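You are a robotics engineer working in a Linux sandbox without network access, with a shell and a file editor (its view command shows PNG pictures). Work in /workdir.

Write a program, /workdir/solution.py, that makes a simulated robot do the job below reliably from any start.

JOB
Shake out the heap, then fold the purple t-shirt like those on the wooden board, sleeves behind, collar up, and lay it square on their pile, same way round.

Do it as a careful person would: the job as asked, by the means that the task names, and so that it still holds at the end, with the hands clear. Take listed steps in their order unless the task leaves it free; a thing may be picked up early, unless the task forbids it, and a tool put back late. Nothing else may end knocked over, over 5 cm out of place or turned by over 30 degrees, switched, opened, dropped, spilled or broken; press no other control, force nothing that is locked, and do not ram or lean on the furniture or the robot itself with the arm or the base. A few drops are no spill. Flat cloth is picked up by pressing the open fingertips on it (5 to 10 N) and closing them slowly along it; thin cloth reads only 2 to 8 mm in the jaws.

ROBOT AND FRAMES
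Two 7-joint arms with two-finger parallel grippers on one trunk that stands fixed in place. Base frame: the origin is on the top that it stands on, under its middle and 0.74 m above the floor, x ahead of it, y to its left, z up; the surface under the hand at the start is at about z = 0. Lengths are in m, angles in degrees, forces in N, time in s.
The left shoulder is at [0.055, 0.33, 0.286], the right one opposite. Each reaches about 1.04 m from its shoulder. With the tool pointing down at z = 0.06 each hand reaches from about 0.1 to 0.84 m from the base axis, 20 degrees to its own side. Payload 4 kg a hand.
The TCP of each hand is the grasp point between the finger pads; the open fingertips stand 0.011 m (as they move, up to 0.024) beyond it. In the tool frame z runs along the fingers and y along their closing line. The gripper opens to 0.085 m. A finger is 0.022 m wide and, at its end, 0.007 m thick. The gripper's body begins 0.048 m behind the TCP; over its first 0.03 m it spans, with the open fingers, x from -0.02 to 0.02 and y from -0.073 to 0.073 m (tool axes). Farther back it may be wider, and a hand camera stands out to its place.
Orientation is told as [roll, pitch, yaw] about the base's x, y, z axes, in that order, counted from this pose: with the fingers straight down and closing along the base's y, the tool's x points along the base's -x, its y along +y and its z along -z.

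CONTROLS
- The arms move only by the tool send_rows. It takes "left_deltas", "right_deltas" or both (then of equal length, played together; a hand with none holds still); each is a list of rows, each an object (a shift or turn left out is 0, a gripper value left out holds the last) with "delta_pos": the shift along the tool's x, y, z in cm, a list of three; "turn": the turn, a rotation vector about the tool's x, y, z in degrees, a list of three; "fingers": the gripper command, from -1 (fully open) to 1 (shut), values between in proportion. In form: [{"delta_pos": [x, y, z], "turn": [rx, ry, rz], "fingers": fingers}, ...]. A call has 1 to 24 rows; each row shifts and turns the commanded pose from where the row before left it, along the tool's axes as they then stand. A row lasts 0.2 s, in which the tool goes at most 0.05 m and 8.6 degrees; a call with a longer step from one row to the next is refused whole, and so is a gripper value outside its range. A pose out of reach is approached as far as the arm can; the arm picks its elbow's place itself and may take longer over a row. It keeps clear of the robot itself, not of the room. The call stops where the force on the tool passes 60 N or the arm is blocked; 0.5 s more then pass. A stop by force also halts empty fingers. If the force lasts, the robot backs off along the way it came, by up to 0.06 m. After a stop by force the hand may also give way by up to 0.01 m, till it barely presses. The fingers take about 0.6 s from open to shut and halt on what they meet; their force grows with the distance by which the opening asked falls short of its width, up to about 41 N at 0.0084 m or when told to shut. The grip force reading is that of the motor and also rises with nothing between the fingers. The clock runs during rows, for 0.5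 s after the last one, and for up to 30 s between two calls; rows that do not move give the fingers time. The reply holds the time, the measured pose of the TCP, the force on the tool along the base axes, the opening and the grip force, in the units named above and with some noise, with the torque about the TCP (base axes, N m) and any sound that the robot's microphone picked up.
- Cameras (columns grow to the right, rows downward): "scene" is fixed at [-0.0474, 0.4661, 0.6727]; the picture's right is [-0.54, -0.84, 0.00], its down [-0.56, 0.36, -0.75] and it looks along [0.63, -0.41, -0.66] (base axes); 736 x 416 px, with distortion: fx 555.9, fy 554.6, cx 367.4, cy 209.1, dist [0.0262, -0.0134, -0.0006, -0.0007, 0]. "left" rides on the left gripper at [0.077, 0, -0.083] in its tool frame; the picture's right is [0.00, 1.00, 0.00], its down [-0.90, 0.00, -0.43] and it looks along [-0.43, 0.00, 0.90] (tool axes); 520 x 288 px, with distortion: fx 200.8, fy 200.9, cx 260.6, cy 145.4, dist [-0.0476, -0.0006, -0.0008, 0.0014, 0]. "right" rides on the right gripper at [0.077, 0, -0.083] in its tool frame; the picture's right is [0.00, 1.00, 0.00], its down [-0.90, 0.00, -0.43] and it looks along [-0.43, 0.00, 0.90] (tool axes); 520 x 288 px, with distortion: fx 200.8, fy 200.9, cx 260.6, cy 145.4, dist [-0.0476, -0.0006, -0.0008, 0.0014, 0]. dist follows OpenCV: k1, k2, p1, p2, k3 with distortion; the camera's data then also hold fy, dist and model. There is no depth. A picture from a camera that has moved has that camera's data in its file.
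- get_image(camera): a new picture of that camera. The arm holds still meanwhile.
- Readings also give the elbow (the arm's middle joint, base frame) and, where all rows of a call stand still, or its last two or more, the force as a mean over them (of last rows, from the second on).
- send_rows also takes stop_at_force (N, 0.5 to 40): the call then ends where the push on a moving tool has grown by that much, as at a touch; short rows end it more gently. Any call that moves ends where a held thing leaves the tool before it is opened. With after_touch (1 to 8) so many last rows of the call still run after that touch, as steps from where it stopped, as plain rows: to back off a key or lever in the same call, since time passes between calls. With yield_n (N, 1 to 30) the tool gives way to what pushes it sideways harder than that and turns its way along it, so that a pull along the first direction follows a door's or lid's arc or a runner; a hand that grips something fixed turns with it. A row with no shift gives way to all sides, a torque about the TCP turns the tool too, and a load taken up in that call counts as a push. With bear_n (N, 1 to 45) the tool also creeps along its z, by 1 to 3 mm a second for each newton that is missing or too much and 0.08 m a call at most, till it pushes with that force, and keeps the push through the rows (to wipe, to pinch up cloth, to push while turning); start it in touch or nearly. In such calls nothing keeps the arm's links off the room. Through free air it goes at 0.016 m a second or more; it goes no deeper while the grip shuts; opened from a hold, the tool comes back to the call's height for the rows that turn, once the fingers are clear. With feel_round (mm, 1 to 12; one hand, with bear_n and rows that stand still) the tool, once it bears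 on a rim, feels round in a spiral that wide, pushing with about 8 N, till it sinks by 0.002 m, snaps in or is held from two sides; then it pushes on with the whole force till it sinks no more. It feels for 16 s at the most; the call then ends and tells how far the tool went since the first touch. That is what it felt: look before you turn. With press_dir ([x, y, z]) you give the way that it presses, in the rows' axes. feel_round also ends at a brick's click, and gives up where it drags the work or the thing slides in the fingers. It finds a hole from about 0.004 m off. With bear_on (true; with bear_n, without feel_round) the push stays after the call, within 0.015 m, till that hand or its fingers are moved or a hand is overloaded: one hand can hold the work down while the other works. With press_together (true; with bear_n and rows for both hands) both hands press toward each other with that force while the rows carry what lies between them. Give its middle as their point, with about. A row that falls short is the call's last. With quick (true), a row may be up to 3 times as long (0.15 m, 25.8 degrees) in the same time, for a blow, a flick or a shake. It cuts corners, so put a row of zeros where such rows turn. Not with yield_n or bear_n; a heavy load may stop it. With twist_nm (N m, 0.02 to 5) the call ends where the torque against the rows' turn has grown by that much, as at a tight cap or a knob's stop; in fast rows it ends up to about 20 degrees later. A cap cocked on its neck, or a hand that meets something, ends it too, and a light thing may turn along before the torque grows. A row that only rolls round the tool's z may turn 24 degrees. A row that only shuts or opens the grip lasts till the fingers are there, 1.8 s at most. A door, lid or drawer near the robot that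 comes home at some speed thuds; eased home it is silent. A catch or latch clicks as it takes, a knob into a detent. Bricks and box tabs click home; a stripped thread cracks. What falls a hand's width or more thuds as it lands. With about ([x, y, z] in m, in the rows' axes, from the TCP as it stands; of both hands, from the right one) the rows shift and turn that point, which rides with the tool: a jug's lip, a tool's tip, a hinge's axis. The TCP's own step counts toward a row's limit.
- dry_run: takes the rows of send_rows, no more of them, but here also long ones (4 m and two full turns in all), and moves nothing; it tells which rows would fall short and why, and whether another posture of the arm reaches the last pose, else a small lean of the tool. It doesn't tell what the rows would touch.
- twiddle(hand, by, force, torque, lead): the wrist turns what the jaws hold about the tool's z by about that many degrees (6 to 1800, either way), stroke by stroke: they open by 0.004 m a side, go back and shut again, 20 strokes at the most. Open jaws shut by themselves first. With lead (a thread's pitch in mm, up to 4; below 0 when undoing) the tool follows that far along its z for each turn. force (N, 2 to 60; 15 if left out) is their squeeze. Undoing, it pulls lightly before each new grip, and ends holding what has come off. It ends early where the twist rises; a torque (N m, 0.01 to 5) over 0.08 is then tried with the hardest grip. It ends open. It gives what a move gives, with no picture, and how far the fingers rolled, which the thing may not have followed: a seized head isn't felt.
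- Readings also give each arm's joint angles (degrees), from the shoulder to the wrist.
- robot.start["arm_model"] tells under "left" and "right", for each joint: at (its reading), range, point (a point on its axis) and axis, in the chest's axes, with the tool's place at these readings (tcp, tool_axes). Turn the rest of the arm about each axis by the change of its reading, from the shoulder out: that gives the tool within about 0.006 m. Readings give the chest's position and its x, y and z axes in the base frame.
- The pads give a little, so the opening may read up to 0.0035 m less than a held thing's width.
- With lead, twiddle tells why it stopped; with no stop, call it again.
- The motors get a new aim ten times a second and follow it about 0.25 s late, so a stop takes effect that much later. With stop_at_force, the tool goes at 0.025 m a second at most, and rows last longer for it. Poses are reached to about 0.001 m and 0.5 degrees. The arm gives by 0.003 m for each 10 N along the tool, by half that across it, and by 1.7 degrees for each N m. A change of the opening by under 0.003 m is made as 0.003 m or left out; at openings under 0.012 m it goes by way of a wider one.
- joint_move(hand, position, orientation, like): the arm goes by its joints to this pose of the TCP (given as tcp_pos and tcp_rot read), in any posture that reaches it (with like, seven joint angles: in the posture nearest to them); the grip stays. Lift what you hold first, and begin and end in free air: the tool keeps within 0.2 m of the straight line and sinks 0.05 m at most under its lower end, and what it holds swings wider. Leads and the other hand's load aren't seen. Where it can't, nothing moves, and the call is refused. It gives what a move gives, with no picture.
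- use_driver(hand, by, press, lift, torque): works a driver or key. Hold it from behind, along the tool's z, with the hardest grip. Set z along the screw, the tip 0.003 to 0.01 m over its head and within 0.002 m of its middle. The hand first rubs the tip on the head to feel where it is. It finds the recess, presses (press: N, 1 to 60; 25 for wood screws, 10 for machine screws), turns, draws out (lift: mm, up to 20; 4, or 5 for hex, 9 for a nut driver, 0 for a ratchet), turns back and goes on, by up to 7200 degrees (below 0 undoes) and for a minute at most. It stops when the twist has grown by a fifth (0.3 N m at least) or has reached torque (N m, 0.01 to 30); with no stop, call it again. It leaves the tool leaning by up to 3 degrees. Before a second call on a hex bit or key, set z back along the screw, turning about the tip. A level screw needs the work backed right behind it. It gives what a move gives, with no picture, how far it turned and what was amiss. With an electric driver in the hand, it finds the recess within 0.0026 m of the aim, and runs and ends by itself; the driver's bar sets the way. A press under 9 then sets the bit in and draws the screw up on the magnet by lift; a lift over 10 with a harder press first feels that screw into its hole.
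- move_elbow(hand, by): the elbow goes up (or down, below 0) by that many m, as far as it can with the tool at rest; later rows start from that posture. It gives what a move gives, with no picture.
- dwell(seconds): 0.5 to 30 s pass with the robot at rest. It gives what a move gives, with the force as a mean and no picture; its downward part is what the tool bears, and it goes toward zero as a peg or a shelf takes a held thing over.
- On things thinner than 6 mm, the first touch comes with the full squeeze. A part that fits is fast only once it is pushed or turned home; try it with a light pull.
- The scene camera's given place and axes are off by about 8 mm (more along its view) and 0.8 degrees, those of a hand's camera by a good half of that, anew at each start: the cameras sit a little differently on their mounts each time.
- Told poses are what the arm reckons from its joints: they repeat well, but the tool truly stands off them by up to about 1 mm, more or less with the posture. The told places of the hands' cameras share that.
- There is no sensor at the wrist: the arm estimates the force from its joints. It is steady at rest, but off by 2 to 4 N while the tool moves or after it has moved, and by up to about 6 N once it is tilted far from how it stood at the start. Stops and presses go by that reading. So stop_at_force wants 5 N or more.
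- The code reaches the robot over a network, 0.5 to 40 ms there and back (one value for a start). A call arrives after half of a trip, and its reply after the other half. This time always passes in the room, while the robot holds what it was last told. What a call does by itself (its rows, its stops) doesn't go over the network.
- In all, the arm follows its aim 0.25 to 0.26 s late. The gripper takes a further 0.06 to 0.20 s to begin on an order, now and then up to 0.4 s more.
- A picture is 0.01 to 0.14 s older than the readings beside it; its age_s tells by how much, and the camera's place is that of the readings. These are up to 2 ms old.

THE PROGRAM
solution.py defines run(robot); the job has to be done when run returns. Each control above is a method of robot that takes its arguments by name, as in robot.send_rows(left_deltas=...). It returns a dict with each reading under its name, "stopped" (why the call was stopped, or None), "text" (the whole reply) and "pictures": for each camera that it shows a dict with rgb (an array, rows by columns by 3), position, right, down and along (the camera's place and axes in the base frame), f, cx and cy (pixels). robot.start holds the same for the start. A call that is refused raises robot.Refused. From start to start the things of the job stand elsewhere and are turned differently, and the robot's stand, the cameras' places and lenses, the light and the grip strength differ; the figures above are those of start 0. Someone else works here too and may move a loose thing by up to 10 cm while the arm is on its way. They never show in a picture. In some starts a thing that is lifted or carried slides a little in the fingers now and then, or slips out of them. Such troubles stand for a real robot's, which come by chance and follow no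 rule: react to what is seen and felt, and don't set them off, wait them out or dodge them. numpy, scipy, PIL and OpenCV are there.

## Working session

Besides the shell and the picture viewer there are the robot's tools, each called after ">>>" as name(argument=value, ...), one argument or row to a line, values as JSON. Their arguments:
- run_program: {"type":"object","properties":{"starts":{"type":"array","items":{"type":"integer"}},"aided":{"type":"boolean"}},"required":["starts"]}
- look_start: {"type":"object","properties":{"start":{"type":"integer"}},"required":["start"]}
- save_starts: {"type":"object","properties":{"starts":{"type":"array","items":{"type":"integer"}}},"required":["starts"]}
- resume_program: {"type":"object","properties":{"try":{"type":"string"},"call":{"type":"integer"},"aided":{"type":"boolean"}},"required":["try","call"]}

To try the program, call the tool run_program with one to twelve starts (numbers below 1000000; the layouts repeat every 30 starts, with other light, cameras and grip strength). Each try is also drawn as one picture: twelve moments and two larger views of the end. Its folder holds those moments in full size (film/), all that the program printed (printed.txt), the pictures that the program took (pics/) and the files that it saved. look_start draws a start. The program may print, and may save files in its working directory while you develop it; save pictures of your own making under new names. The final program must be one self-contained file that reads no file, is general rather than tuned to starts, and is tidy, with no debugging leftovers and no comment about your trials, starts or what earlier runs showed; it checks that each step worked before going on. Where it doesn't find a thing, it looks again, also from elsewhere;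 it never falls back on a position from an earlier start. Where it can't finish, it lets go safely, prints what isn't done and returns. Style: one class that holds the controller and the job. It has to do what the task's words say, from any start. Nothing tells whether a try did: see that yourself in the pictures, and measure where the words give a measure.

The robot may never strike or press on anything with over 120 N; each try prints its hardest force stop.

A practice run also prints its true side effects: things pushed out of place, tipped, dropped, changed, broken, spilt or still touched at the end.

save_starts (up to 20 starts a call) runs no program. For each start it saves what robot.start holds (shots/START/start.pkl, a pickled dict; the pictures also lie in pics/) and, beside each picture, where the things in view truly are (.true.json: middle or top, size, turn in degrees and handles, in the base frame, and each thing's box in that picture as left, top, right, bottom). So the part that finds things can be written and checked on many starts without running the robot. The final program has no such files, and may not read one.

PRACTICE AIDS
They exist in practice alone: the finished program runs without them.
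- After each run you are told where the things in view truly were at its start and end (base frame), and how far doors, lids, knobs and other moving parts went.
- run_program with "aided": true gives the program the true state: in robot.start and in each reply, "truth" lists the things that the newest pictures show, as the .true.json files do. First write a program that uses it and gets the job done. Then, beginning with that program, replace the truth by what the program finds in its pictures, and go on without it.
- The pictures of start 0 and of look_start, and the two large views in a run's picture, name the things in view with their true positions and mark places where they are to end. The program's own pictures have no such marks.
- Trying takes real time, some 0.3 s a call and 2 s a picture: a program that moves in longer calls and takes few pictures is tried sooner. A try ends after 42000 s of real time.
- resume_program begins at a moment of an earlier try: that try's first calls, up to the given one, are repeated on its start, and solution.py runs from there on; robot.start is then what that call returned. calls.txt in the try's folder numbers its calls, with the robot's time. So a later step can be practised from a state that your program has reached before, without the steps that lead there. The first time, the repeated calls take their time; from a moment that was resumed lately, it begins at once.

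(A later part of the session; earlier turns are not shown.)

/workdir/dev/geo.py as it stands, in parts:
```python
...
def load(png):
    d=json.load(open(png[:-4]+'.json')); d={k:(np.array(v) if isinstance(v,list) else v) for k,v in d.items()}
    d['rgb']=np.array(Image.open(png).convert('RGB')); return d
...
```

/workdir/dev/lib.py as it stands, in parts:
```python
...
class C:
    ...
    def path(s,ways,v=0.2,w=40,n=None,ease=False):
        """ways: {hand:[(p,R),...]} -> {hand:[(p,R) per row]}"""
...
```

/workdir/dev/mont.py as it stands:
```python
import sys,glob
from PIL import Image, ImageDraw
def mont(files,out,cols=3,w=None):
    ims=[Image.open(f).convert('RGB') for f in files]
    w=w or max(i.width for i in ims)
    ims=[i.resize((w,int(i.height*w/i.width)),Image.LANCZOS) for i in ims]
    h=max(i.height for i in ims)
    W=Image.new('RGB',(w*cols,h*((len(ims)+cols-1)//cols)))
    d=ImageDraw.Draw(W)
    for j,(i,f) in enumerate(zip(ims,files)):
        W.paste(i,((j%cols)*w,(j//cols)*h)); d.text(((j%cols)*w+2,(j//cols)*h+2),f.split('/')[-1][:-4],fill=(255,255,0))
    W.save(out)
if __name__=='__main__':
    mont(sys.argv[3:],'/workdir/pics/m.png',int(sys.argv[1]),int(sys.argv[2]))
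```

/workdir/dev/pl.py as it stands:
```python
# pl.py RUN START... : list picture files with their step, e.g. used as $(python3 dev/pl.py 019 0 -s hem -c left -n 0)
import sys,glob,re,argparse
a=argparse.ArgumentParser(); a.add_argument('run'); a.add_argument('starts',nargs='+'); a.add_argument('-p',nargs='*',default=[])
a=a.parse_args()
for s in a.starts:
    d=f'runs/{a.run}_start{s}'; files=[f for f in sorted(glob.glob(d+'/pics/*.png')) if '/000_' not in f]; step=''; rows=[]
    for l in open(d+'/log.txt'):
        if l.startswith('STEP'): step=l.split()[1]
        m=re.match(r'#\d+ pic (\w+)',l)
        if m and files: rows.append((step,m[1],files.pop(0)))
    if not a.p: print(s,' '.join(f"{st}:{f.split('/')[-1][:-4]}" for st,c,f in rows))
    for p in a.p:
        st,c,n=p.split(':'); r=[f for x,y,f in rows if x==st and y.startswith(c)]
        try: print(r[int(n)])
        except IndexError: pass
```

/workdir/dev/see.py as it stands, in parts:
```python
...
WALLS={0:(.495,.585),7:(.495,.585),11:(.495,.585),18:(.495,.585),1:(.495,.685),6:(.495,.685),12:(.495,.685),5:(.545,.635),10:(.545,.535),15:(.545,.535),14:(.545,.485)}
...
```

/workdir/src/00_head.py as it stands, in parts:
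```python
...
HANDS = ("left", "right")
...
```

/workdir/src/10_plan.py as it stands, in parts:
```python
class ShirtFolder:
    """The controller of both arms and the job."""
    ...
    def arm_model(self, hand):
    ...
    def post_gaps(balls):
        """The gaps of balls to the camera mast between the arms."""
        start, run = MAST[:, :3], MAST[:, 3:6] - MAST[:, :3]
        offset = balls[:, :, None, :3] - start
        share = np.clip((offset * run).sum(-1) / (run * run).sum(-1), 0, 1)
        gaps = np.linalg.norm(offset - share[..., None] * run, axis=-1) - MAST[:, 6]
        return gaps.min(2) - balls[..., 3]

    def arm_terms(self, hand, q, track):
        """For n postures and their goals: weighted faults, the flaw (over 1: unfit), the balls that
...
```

View /workdir/pics/t.png

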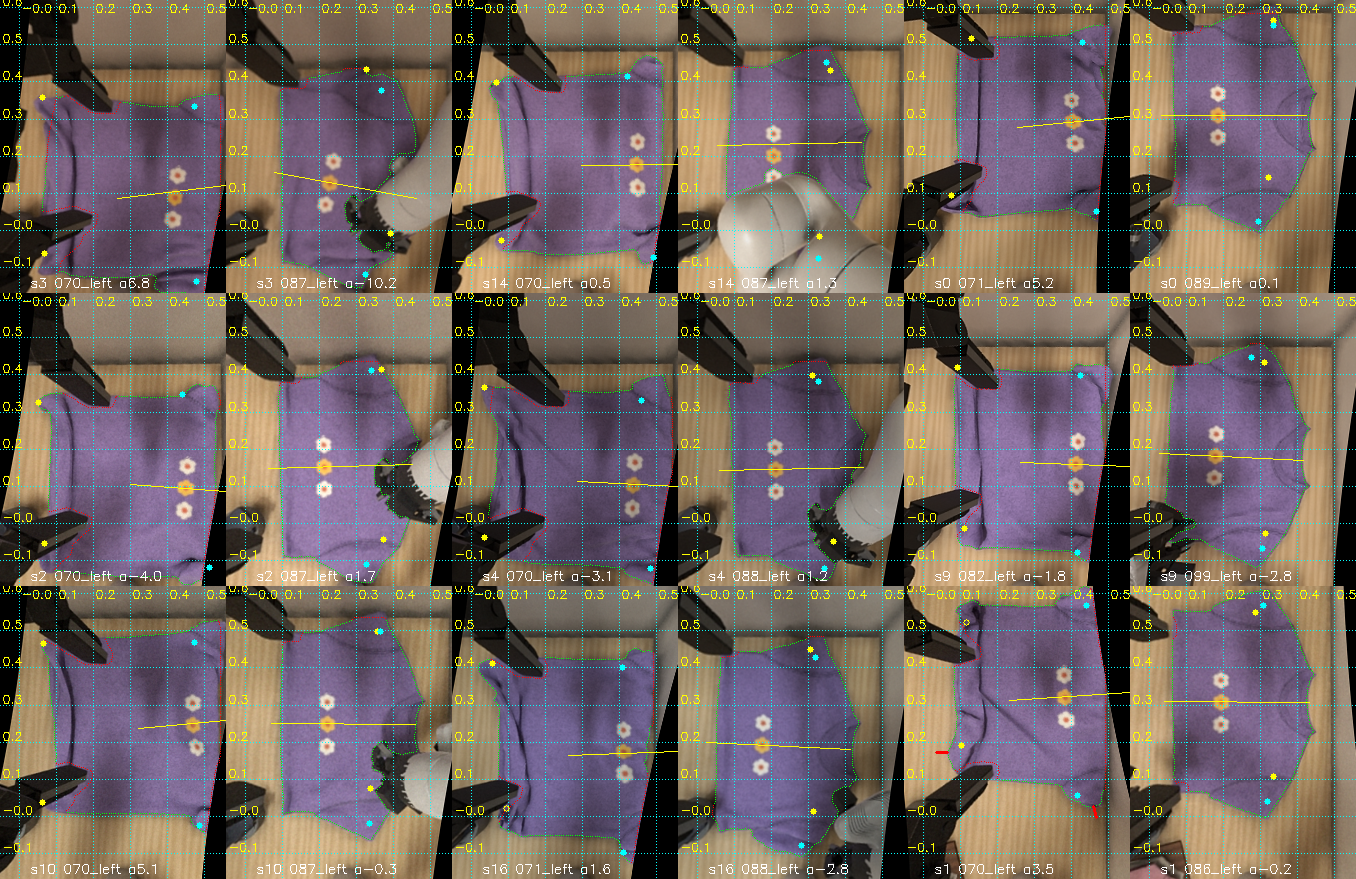

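```bash
cd /workdir && awk '/STEP carry/{f=1} f' runs/022_start6/log.txt | grep -v " pic " | sed -n 8,26p | cut -c1-420; echo; awk '/STEP hem/{f=1} f' runs/022_start8/log.txt | grep -v "plan flaw" | sed 's/q\[[^]]*\]//g' | cut -c1-200 | head -26; echo; awk '/STEP hem/{f=1} f' runs/022_start9/log.txt | grep -v "plan flaw" | sed 's/q\[[^]]*\]//g' | cut -c1-200 | sed -n 2,12p
```

```text
PILE [-0.076 -0.257  0.047] 11.75 0.35039324331628646 0.27684481757243823
  plan flaw 0.16 cost 5 tries 1 in 0.2s 
#77 t144.9 rt2835 send l[0.065 0.557 0.441] q[-20, -4, -15, 88, -2, 77, 3] Fz0.6 w0.0852 r[0.327 0.077 0.419] q[50, -14, 13, 99, 2, 84, 17] Fz0.5 w0.0852  
TAKE {'left': ([0.094, 0.451, 0.0], 2), 'right': ([0.299, 0.459, 0.0], 2)}
  plan flaw 0.61 cost 563 tries 1 in 1.6s 
#78 t150.2 rt2840 send l[0.094 0.45  0.054] q[-5, 33, -24, 125, 28, 28, 2] Fz-0.3 w0.0752 r[0.3   0.46  0.055] q[49, 61, 21, 55, -24, 68, -73] Fz0.6 w0.0752  
  ctrl off left [-2.  1. -3. -0.  3.  1. -3.]
#79 t153.3 rt2943 send l[0.096 0.452 0.028] q[-1, 36, -19, 126, 31, 23, -1] Fz8.3 w0.0076 r[0.3   0.461 0.029] q[50, 63, 22, 56, -25, 65, -72] Fz5.5 w0.0068  
  mended 0.53
#80 t158.0 rt3108 send l[0.104 0.365 0.54 ] q[-16, -9, -34, 71, -5, 101, 27] Fz0.2 w0.0072 r[0.304 0.364 0.543] q[51, 12, 25, 62, -26, 76, -71] Fz-0.1 w0.0064  
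#82 t162.4 rt3238 send l[-0.057  0.045  0.75 ] q[14, -40, 4, 80, -69, 100, -38] Fz-2.3 w0.0068 r[0.1   0.171 0.753] q[64, -25, 12, 92, -48, 43, -42] Fz-2.4 w0.0064  
  ctrl off left [ 4. -0. -1. -0.  3. -3. -1.]
#83 t165.1 rt3319 send l[-0.149  0.006  0.839] q[18, -42, 8, 66, -79, 100, -59] Fz-4.0 w0.0068 r[-0.01   0.135  0.856] q[60, -21, -7, 81, -48, 33, -50] Fz-1.4 w0.0064  left hand out of reach, approached as far as the arm can: row 6 (row 6: the arm would meet the robot's body; short by 0.02 m and 1.0 degrees)
  ctrl off left [ 3.  4. 12. 30. 21. 25. 35.]
  ctrl off right [ 56.   9.  65.  46. -38. -16.  39.]
Starting over: a move was cut short: out of reach
STEP down
#84 t166.3 rt3352 send l[-0.149  0.006  0.839] q[18, -42, 8, 66, -79, 100, -59] Fz-3.4 w0.03  
  plan flaw 0.07 cost 17 tries 1 in 0.8s 

STEP hem
#42 t76.8 rt1889 send l[0.094 0.121 0.395]  Fz-0.8 w0.0852 r[0.357 0.258 0.143]  Fz-0.8 w0.0305  
#43 pic left own [[-0.005, 0.305, 0.007], [0.344, -0.009, 0.002], [0.358, 0.352, 0.017], [0.276, 0.465, 0.008]] neck [0.254 0.209 0.027] open 0.38
TAKE {'left': ([0.016, 0.298, 0.0], 261), 'right': ([0.336, 0.003, 0.0], 24)}
#44 t85.2 rt1900 send l[0.021 0.292 0.113]  Fz-3.6 w0.0852 r[0.34  0.007 0.114]  Fz-1.5 w0.0852  
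  ctrl off left [ 3.  0.  5.  0. -2. -0.  2.]
#45 pic left own [[-0.005, 0.305, 0.007], [0.344, -0.009, 0.002], [0.358, 0.352, 0.017], [0.276, 0.465, 0.008]] neck [0.254 0.209 0.027] open 0.38
CLOSE left [-0.001  0.003]
#46 pic right own [[-0.005, 0.305, 0.007], [0.344, -0.009, 0.002], [0.358, 0.352, 0.017], [0.276, 0.465, 0.008]] neck [0.254 0.209 0.027] open 0.38
CLOSE right [-0.005  0.   ]
#47 t86.5 rt1911 send l[0.023 0.287 0.05 ]  Fz-3.2 w0.0504 r[0.34  0.008 0.053]  Fz-1.3 w0.0504  
#48 t89.1 rt1980 send l[0.022 0.292 0.028]  Fz4.2 w0.0264 r[0.333 0.01  0.029]  Fz-0.8 w0.0257 stopped in row 7 (right hand): the arm was blocked (upper arm on something outside); the commanded pose i
#49 t90.2 rt2012 send l[0.022 0.292 0.028]  Fz6.3 w0.0228 r[0.333 0.01  0.029]  Fz-0.8 w0.0257  
#50 t91.9 rt2042 send l[0.021 0.292 0.096]  Fz-3.2 w0.0247 r[0.334 0.01  0.099]  Fz-1.5 w0.0257  
  ctrl off right [-4.  1. -6. -0.  3.  0. -4.]
Trying again: a pinch caught no cloth
STEP hem
#51 t95.1 rt2045 send l[0.097 0.12  0.392]  Fz-0.3 w0.0852 r[0.355 0.181 0.227]  Fz-0.9 w0.0257  
  ctrl off left [-5.  0. -4.  0. -1. -1.  1.]
#52 pic left own [[-0.005, 0.303, 0.013], [0.337, -0.016, 0.002], [0.358, 0.352, 0.017], [0.276, 0.465, 0.008]] neck [0.254 0.209 0.027] open 0.39
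TAKE {'left': ([0.02, 0.294, 0.0], 263), 'right': ([0.335, -0.004, 0.0], 14)}
#53 t101.7 rt2052 send l[0.021 0.296 0.112]  Fz-1.0 w0.0852 r[0.34  0.001 0.113]  Fz-1.3 w0.0852  
  ctrl off left [ 3.  0.  4. -0. -2.  0.  3.]
#54 pic left own [[-0.005, 0.303, 0.013], [0.337, -0.016, 0.002], [0.358, 0.352, 0.017], [0.276, 0.465, 0.008]] neck [0.254 0.209 0.027] open 0.39
CLOSE left [ 0.002 -0.002]
#55 pic right own [[-0.005, 0.303, 0.013], [0.337, -0.016, 0.002], [0.358, 0.352, 0.017], [0.276, 0.465, 0.008]] neck [0.254 0.209 0.027] open 0.39

#42 t76.0 rt1991 send l[0.092 0.121 0.395]  Fz0.4 w0.0853 r[0.326 0.236 0.175]  Fz-2.0 w0.0301  
#43 pic left own [[-0.015, 0.313, 0.002], [0.32, 0.016, 0.002], [0.443, 0.235, 0.034], [0.246, 0.406, 0.059]] neck [0.252 0.203 0.017] open 0.35
TAKE {'left': ([0.014, 0.303, 0.0], 262), 'right': ([0.328, 0.019, 0.0], 7)}
#44 t81.2 rt2023 send l[0.042 0.123 0.328]  Fz-0.8 w0.0853 r[0.34  0.14  0.327]  Fz0.7 w0.0853  
#45 t84.3 rt2026 send l[0.019 0.311 0.112]  Fz0.3 w0.0853 r[0.332 0.024 0.114]  Fz-0.4 w0.0853  
#46 pic left own [[-0.015, 0.313, 0.002], [0.32, 0.016, 0.002], [0.443, 0.235, 0.034], [0.245, 0.407, 0.059]] neck [0.252 0.203 0.017] open 0.35
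CLOSE left [-0.006  0.   ]
#47 pic right own [[-0.015, 0.313, 0.002], [0.32, 0.016, 0.002], [0.443, 0.235, 0.034], [0.245, 0.407, 0.059]] neck [0.252 0.203 0.017] open 0.35
CLOSE right [-0.006  0.003]
#48 t85.7 rt2028 send l[0.02  0.311 0.051]  Fz0.5 w0.0505 r[0.331 0.026 0.054]  Fz-0.6 w0.0505  
  ctrl off left [-3.  1. -4. -0.  3. -1. -4.]
```

```bash
cd /workdir && python3 dev/mont.py 4 360 $(python3 dev/pl.py 022 8 9 -p hem:left:0 hem:left:1 hem:right:0 hem:left:2 hem:left:3 hem:right:1 ab:scene:0 ab:scene:1)
```

```text
(no output)
```

View /workdir/pics/m.png

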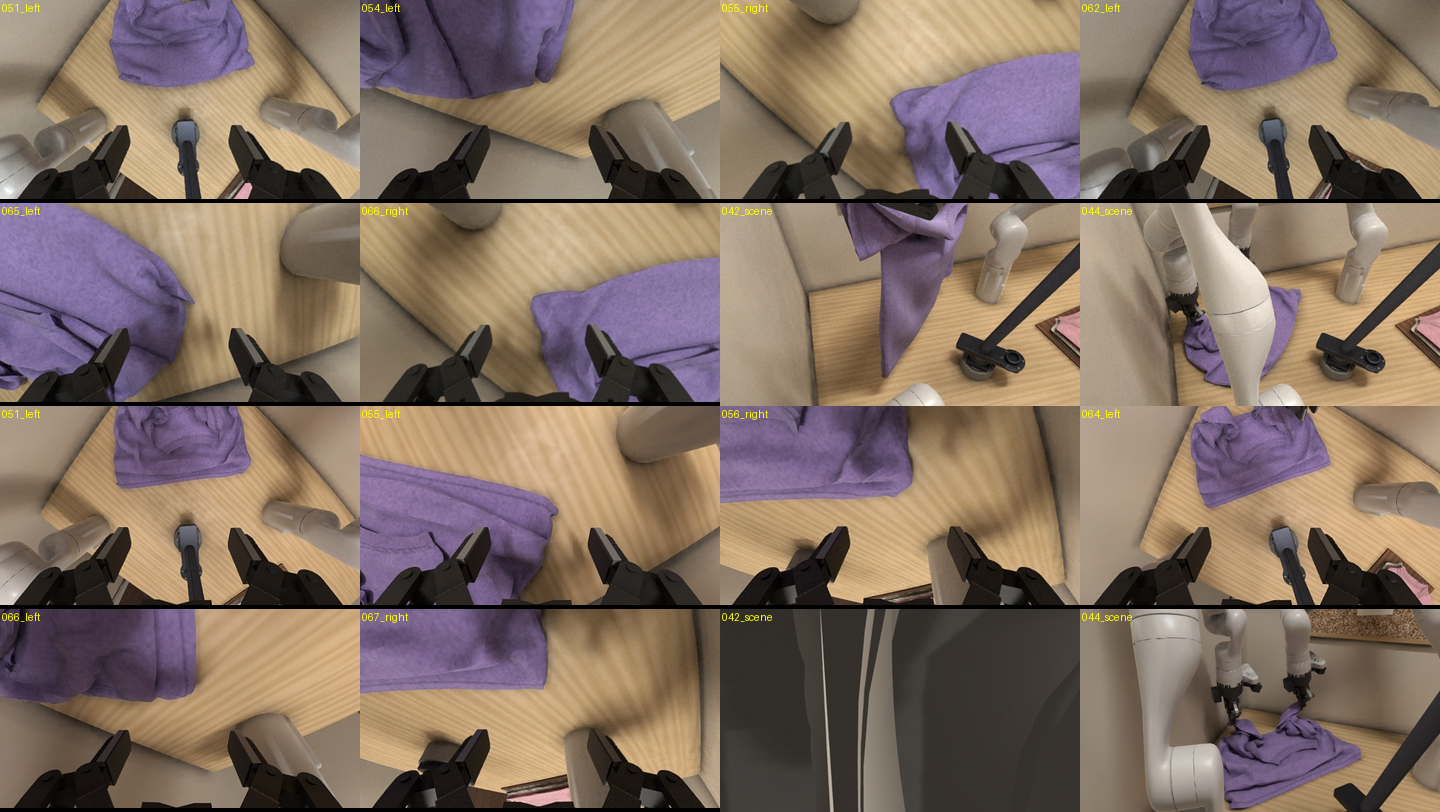

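```bash
cd /workdir && awk '/STEP hem/{f=1} f' runs/022_start8/log.txt | grep -v " pic " | cut -c1-330 | sed -n '4,13p;23,36p'; echo; awk '/STEP hem/{f=1} f' runs/022_start9/log.txt | grep -v " pic " | cut -c1-330 | sed -n '11,15p'; grep -h "blocked\|would meet\|out of reach" runs/02[0-2]*/log.txt | grep "^#" | cut -c1-330 | head -20
```

```text
TAKE {'left': ([0.016, 0.298, 0.0], 261), 'right': ([0.336, 0.003, 0.0], 24)}
  plan flaw 0.63 cost 283 tries 4 in 3.8s 
#44 t85.2 rt1900 send l[0.021 0.292 0.113] q[68, 21, 12, 132, 13, 45, 31] Fz-3.6 w0.0852 r[0.34  0.007 0.114] q[10, 20, -10, 131, -4, 46, 159] Fz-1.5 w0.0852  
  ctrl off left [ 3.  0.  5.  0. -2. -0.  2.]
CLOSE left [-0.001  0.003]
CLOSE right [-0.005  0.   ]
#47 t86.5 rt1911 send l[0.023 0.287 0.05 ] q[76, 38, 12, 129, 17, 42, 21] Fz-3.2 w0.0504 r[0.34  0.008 0.053] q[13, 32, -12, 132, 5, 35, 157] Fz-1.3 w0.0504  
#48 t89.1 rt1980 send l[0.022 0.292 0.028] q[77, 42, 13, 130, 18, 37, 19] Fz4.2 w0.0264 r[0.333 0.01  0.029] q[12, 35, -12, 134, 4, 28, 160] Fz-0.8 w0.0257 stopped in row 7 (right hand): the arm was blocked (upper arm on something outside); the commanded pose is now the measured one 
#49 t90.2 rt2012 send l[0.022 0.292 0.028] q[77, 42, 13, 130, 18, 37, 19] Fz6.3 w0.0228 r[0.333 0.01  0.029] q[11, 36, -14, 134, 6, 28, 158] Fz-0.8 w0.0257  
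#50 t91.9 rt2042 send l[0.021 0.292 0.096] q[76, 30, 12, 129, 18, 50, 22] Fz-3.2 w0.0247 r[0.334 0.01  0.099] q[3, 24, -23, 131, 5, 43, 157] Fz-1.5 w0.0257  
  ctrl off left [ 3.  0.  4. -0. -2.  0.  3.]
CLOSE left [ 0.002 -0.002]
CLOSE right [-0.005  0.   ]
#56 t103.0 rt2062 send l[0.023 0.296 0.051] q[15, 30, -21, 138, 10, 25, 128] Fz-2.1 w0.0504 r[0.339 0.002 0.053] q[14, 31, -12, 133, 4, 35, 158] Fz-0.6 w0.0499  
  ctrl off right [-2.  0. -3.  0.  2.  0. -3.]
#57 t104.8 rt2111 send l[0.024 0.295 0.027] q[14, 34, -20, 140, 12, 16, 130] Fz1.9 w0.0473 r[0.337 0.007 0.029] q[10, 35, -14, 135, 8, 27, 156] Fz-2.1 w0.0499 stopped in row 5 (right hand): the arm was blocked (upper arm on something outside); the commanded pose is now the measured one 
  ctrl off right [-1. -1. -2.  0.  3. -0. -4.]
#58 t110.8 rt2284 send l[0.026 0.295 0.029] q[13, 34, -21, 140, 12, 17, 130] Fz12.5 w0.0247 r[0.336 0.008 0.03 ] q[9, 36, -16, 135, 10, 28, 154] Fz-1.9 w0.0252  
#59 t111.9 rt2310 send l[0.023 0.294 0.094] q[5, 22, -31, 137, 6, 33, 133] Fz-3.7 w0.0259 r[0.337 0.006 0.099] q[4, 24, -23, 132, 5, 43, 157] Fz-1.8 w0.0252 stopped in row 3 (left hand): the held thing left the tool; the commanded pose is now the measured one 
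Starting over: a move was cut short: stopped in row 3 (left hand): the held thing left the tool; the commanded pose is now the measured one
STEP down
#60 t113.2 rt2312 send l[0.023 0.294 0.094] q[5, 22, -31, 137, 6, 33, 133] Fz-3.1 w0.03 r[0.337 0.006 0.099] q[4, 24, -23, 132, 5, 43, 157] Fz-1.7 w0.03  
Not done: the shirt does not lie neatly folded on the pile.

  ctrl off left [-3.  1. -4. -0.  3. -1. -4.]
#49 t87.2 rt2062 send l[0.014 0.309 0.027] q[8, 38, -14, 134, -6, 28, 154] Fz3.6 w0.0381 r[0.324 0.029 0.027] q[16, 36, -14, 132, 8, 29, -23] Fz6.1 w0.0375 stopped in row 6 (left hand): the arm was blocked (upper arm on something outside); the commanded pose is now the measured one 
  ctrl off left [-4.  1. -6. -0.  7. -1. -8.]
#50 t88.7 rt2105 send l[0.014 0.309 0.028] q[8, 38, -15, 134, -6, 28, 154] Fz5.6 w0.0245 r[0.323 0.029 0.028] q[16, 36, -14, 132, 8, 29, -23] Fz5.8 w0.0239  
#51 t89.9 rt2136 send l[0.014 0.309 0.095] q[6, 26, -18, 132, -7, 43, 153] Fz-1.1 w0.0239 r[0.324 0.028 0.096] q[14, 25, -18, 129, 4, 43, -20] Fz-2.6 w0.0239  
#76 t141.6 rt2182 send l[0.025 0.297 0.485] q[30, -30, -4, 98, -2, 87, 61] Fz2.0 w0.008 r[ 0.342 -0.042  0.48 ] q[51, -39, 5, 103, 12, 90, 54] Fz-1.7 w0.0037 stopped in row 12 (right hand): the arm was blocked; the commanded pose is now the measured one 
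#80 t143.4 rt4457 send l[0.028 0.29  0.028] q[78, 40, 16, 132, 16, 32, -155] Fz10.9 w0.0249 r[ 0.335 -0.001  0.029] q[-2, 39, -16, 134, -4, 30, 154] Fz4.1 w0.0252 stopped in row 7 (right hand): the arm was blocked (upper arm on something outside); the commanded pose is now the measured one 
#69 t129.9 rt3364 send l[0.409 0.356 0.043] q[42, 57, 6, 65, 0, 62, 54] Fz-0.9 w0.0504 r[ 0.417 -0.064  0.046] q[-17, 32, -22, 138, 25, 31, 157] Fz-0.7 w0.0499 stopped in row 3 (right hand): the arm was blocked (upper arm on something outside); the commanded pose is now the measured one 
#83 t165.1 rt3319 send l[-0.149  0.006  0.839] q[18, -42, 8, 66, -79, 100, -59] Fz-4.0 w0.0068 r[-0.01   0.135  0.856] q[60, -21, -7, 81, -48, 33, -50] Fz-1.4 w0.0064  left hand out of reach, approached as far as the arm can: row 6 (row 6: the arm would meet the robot's body; short by 0.02 m and 1.0 degrees)
#48 t89.1 rt1980 send l[0.022 0.292 0.028] q[77, 42, 13, 130, 18, 37, 19] Fz4.2 w0.0264 r[0.333 0.01  0.029] q[12, 35, -12, 134, 4, 28, 160] Fz-0.8 w0.0257 stopped in row 7 (right hand): the arm was blocked (upper arm on something outside); the commanded pose is now the measured one 
#57 t104.8 rt2111 send l[0.024 0.295 0.027] q[14, 34, -20, 140, 12, 16, 130] Fz1.9 w0.0473 r[0.337 0.007 0.029] q[10, 35, -14, 135, 8, 27, 156] Fz-2.1 w0.0499 stopped in row 5 (right hand): the arm was blocked (upper arm on something outside); the commanded pose is now the measured one 
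#49 t87.2 rt2062 send l[0.014 0.309 0.027] q[8, 38, -14, 134, -6, 28, 154] Fz3.6 w0.0381 r[0.324 0.029 0.027] q[16, 36, -14, 132, 8, 29, -23] Fz6.1 w0.0375 stopped in row 6 (left hand): the arm was blocked (upper arm on something outside); the commanded pose is now the measured one 
```

```bash
cd /workdir && cat > dev/gap.py <<'EOF'
# gap.py RUN S... : least model gaps (walls, post) at logged postures
import sys,re,os,pickle,types; sys.path.insert(0,'/workdir/dev'); os.environ['FAKE']='1'
from see import *
c=ShirtFolder.__new__(ShirtFolder); c.to_table=T; c.robot=types.SimpleNamespace(start=pickle.load(open('/workdir/shots/0/start.pkl','rb'))); c.arms={h:c.arm_model(h) for h in HANDS}
tr=dict(p=np.zeros((1,3)),R=np.eye(3)[None],p_weight=0,R_weight=0,floor=np.zeros((1,1)),hang=np.zeros((1,1)))
def gaps(h,q,w):
    b=c.arm_terms(h,np.array([q],float),tr)[2]; x,y,z,r=b[0,4:].T
    g={'rwall':w[0]-x-r,'lwall':w[1]-y-r,'post':c.post_gaps(b[:,4:])[0]}
    return {k:(v.min(),int(v.argmin())+4,z[v.argmin()]) for k,v in g.items()}
if __name__=='__main__':
  lim=float(os.environ.get('LIM',.03))
  for s in sys.argv[2:]:
    c.walls=w=np.array(WALLS[int(s)%30]) if int(s)%30 in WALLS else None; step=''
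    for l in open(f'runs/{sys.argv[1]}_start{s}/log.txt'):
        if l.startswith('walls') and w is None: c.walls=w=np.array([float(x) for x in re.findall(r'[\d.]+',l)[:2]])
        if l.startswith('STEP'): step=l.split()[1]
        for m in re.finditer(r' ([lr])\[[^\]]*\] q(\[[^\]]*\])',l):
            h='left' if m[1]=='l' else 'right'; q=eval(m[2])
            for k,(g,i,z) in gaps(h,q,w).items():
                if g<lim or ('(%s hand): the arm was bl'%h in l or h+' hand out of' in l) and g<.06: print('s'+s,step,l.split()[0],h,k,'%.3f ball %d z %.2f'%(g,i,z),q,'STOP' if 'stopped' in l or 'reach' in l else '')
EOF
LIM=.027 python3 dev/gap.py 022 0 1 2 3 4 5 6 8 9 10 14 16; LIM=.02 python3 dev/gap.py 021 0 1 2 3 4 5 6 9 10 13 14 15
```

```text
s1 hem #48 right rwall 0.026 ball 8 z 0.62 [16, 36, -21, 134, 11, 24, 134] 
s2 hem #48 right rwall 0.009 ball 8 z 0.62 [-4, 37, -17, 135, 8, 30, 155] 
s2 hem #54 right post 0.017 ball 11 z 0.45 [-35, -63, -76, 131, -49, 88, 46] 
s2 hem #56 right post 0.021 ball 11 z 0.45 [-35, -62, -76, 132, -49, 88, 46] 
s2 turn #69 right post 0.022 ball 16 z 0.10 [34, 50, -42, 129, 14, 37, -24] 
s2 turn #71 right post 0.022 ball 16 z 0.10 [34, 50, -42, 129, 14, 37, -24] 
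s2 turn #72 right post 0.025 ball 18 z 0.15 [30, 41, -52, 127, 6, 48, -25] 
s2 carry #82 right post 0.026 ball 20 z 0.91 [40, -8, -33, 50, -41, 51, 112] 
s3 hem #48 right rwall 0.013 ball 8 z 0.62 [-4, 36, -24, 139, 23, 23, 140] 
s3 hem #50 left lwall 0.026 ball 9 z 0.69 [85, -13, 29, 48, 18, 97, 88] 
s3 hem #54 right post 0.026 ball 12 z 0.41 [-26, -80, -60, 133, -51, 96, 29] 
s3 turn #69 right post 0.023 ball 16 z 0.10 [31, 51, -45, 129, 16, 38, -24] 
s4 hem #47 right rwall 0.023 ball 8 z 0.63 [-2, 35, -26, 133, 16, 38, 149] 
s4 hem #48 right rwall 0.012 ball 8 z 0.61 [0, 39, -24, 134, 18, 31, 147] 
s4 turn #69 right post 0.022 ball 16 z 0.10 [31, 52, -47, 129, 21, 38, -30] 
s4 turn #71 right post 0.022 ball 16 z 0.10 [31, 52, -47, 129, 21, 38, -30] 
s5 hem #54 right post 0.027 ball 16 z 0.17 [-43, -47, -89, 130, -59, 56, 70] 
s5 hem #56 right post 0.027 ball 16 z 0.17 [-43, -47, -89, 130, -59, 56, 70] 
s6 hem #48 right rwall 0.019 ball 8 z 0.62 [15, 37, -21, 134, 10, 25, 140] 
s6 hem #54 right post 0.021 ball 10 z 0.54 [-50, -45, -99, 125, -52, 54, 29] 
s6 hem #56 right post 0.021 ball 10 z 0.54 [-50, -45, -99, 125, -52, 54, 29] 
s6 carry #83 left post 0.032 ball 14 z 0.84 [18, -42, 8, 66, -79, 100, -59] STOP
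s8 hem #48 right rwall 0.015 ball 8 z 0.63 [12, 35, -12, 134, 4, 28, 160] STOP
s8 hem #49 right rwall 0.009 ball 8 z 0.62 [11, 36, -14, 134, 6, 28, 158] 
s8 hem #57 left lwall 0.015 ball 9 z 0.63 [14, 34, -20, 140, 12, 16, 130] STOP
s8 hem #57 right rwall 0.009 ball 8 z 0.63 [10, 35, -14, 135, 8, 27, 156] STOP
s8 hem #58 left lwall 0.012 ball 9 z 0.63 [13, 34, -21, 140, 12, 17, 130] 
s8 hem #58 right rwall 0.002 ball 8 z 0.62 [9, 36, -16, 135, 10, 28, 154] 
s9 hem #48 left lwall 0.025 ball 9 z 0.64 [16, 33, -6, 131, -12, 36, 157] 
s9 hem #49 left lwall -0.018 ball 9 z 0.62 [8, 38, -14, 134, -6, 28, 154] STOP
s9 hem #49 right rwall 0.026 ball 8 z 0.62 [16, 36, -14, 132, 8, 29, -23] STOP
s9 hem #50 left lwall -0.018 ball 9 z 0.62 [8, 38, -15, 134, -6, 28, 154] 
s9 hem #50 right rwall 0.026 ball 8 z 0.62 [16, 36, -14, 132, 8, 29, -23] 
s9 hem #51 left lwall 0.022 ball 9 z 0.66 [6, 26, -18, 132, -7, 43, 153] 
s9 hem #64 right post 0.023 ball 11 z 0.48 [-35, -52, -88, 129, -47, 69, -135] 
s9 hem #66 right post 0.025 ball 11 z 0.48 [-35, -52, -88, 130, -47, 68, -134] 
s9 turn #79 right post 0.024 ball 15 z 0.11 [-100, -45, -143, 129, -55, 60, -70] 
s9 turn #81 right post 0.024 ball 15 z 0.11 [-100, -45, -143, 129, -55, 60, -69] 
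s9 turn #82 right post 0.010 ball 14 z 0.11 [-93, -34, -139, 126, -46, 66, -83] 
s9 carry #85 right post 0.025 ball 8 z 0.59 [-72, -42, 45, 95, 50, 101, -64] 
s10 hem #48 right rwall 0.019 ball 8 z 0.61 [1, 38, -22, 134, 11, 29, 145] 
s10 turn #69 right post 0.026 ball 16 z 0.10 [29, 46, -34, 123, -2, 37, -36] 
s10 turn #71 right post 0.026 ball 16 z 0.10 [29, 46, -34, 123, -2, 37, -36] 
s14 hem #48 right rwall 0.013 ball 8 z 0.61 [-1, 38, -19, 134, 10, 30, 152] 
s14 turn #69 right post 0.024 ball 16 z 0.11 [19, 54, -54, 129, 28, 35, -7] 
s16 hem #48 right rwall 0.009 ball 8 z 0.62 [12, 37, -14, 131, 4, 30, 156] 
s16 hem #54 right post 0.022 ball 11 z 0.46 [-34, -61, -77, 131, -52, 78, 51] 
s16 hem #56 right post 0.022 ball 11 z 0.46 [-34, -61, -77, 131, -52, 78, 52] 
s16 turn #69 right post 0.018 ball 16 z 0.11 [-110, -50, -144, 129, -59, 68, 105] 
s16 turn #71 right post 0.018 ball 16 z 0.11 [-110, -50, -144, 129, -59, 68, 105] 
s16 turn #72 right post 0.011 ball 14 z 0.11 [-104, -38, -141, 128, -51, 72, 92] 
s2 tip #72 right lwall 0.018 ball 16 z 0.08 [53, 49, 17, 97, 25, 24, -84] 
s3 hem #52 right rwall 0.005 ball 8 z 0.61 [-1, 40, -19, 133, 11, 34, 156] 
s3 back #69 right rwall 0.007 ball 8 z 0.64 [-17, 32, -22, 138, 25, 31, 157] STOP
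s3 back #70 right rwall 0.007 ball 8 z 0.64 [-17, 32, -22, 138, 25, 31, 157] 
s3 back #109 left rwall 0.019 ball 16 z 0.17 [43, 55, -3, 55, 14, 68, 89] 
s3 back #113 left rwall 0.011 ball 16 z 0.08 [41, 63, -3, 54, 11, 62, 89] 
s3 back #113 right rwall 0.016 ball 15 z 0.08 [28, 41, 20, 128, 9, 36, 31] 
s3 back #131 right rwall 0.016 ball 8 z 0.65 [-16, 31, -11, 142, 16, 11, 125] 
s3 turn #148 left rwall 0.017 ball 16 z 0.09 [43, 62, 6, 55, 2, 62, 93] 
s3 turn #148 right rwall 0.014 ball 15 z 0.08 [6, 38, -9, 127, 31, 39, 8] 
s5 back #145 left lwall 0.015 ball 16 z 0.17 [14, 64, -21, 37, 19, 79, 71] 
s5 back #149 right rwall 0.017 ball 19 z 0.19 [24, 33, 12, 130, -28, 13, 20] 
s5 back #150 right rwall 0.018 ball 19 z 0.19 [24, 34, 12, 130, -28, 13, 20] 
s5 back #151 left lwall 0.016 ball 16 z 0.15 [14, 65, -20, 38, 18, 79, 70] 
s5 back #155 right rwall 0.016 ball 15 z 0.15 [46, 51, 27, 87, 6, 78, 39] 
s5 back #158 right rwall 0.012 ball 15 z 0.09 [43, 53, 25, 92, 2, 66, 37] 
s5 turn #172 left rwall 0.014 ball 16 z 0.16 [46, 56, 15, 65, 28, 49, 94] 
s5 turn #175 left rwall 0.014 ball 16 z 0.10 [41, 61, 11, 62, 24, 48, 96] 
s5 turn #176 left rwall 0.010 ball 16 z 0.08 [42, 63, 11, 61, 25, 48, 95] 
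s10 back #103 left lwall 0.020 ball 16 z 0.10 [38, 50, 19, 90, -55, 24, 60] 
s10 back #104 left lwall 0.019 ball 16 z 0.08 [34, 51, 13, 92, -58, 19, 66] 
s10 turn #137 left rwall 0.019 ball 16 z 0.15 [57, 56, 25, 67, 12, 50, 99] 
s10 turn #140 left rwall 0.019 ball 16 z 0.10 [52, 60, 20, 65, 9, 49, 100] 
s10 turn #141 left rwall 0.019 ball 16 z 0.08 [52, 62, 22, 65, 8, 47, 101] 
s13 hem #80 right rwall 0.006 ball 8 z 0.61 [-2, 39, -16, 134, -4, 30, 154] STOP
s13 hem #81 right rwall 0.006 ball 8 z 0.61 [-2, 39, -16, 134, -4, 30, 154] 
s15 hem #80 right rwall 0.005 ball 8 z 0.61 [-1, 40, -15, 132, -6, 33, 155] 
s15 turn #164 left rwall 0.020 ball 16 z 0.17 [47, 54, 8, 64, 27, 56, 90] 
```

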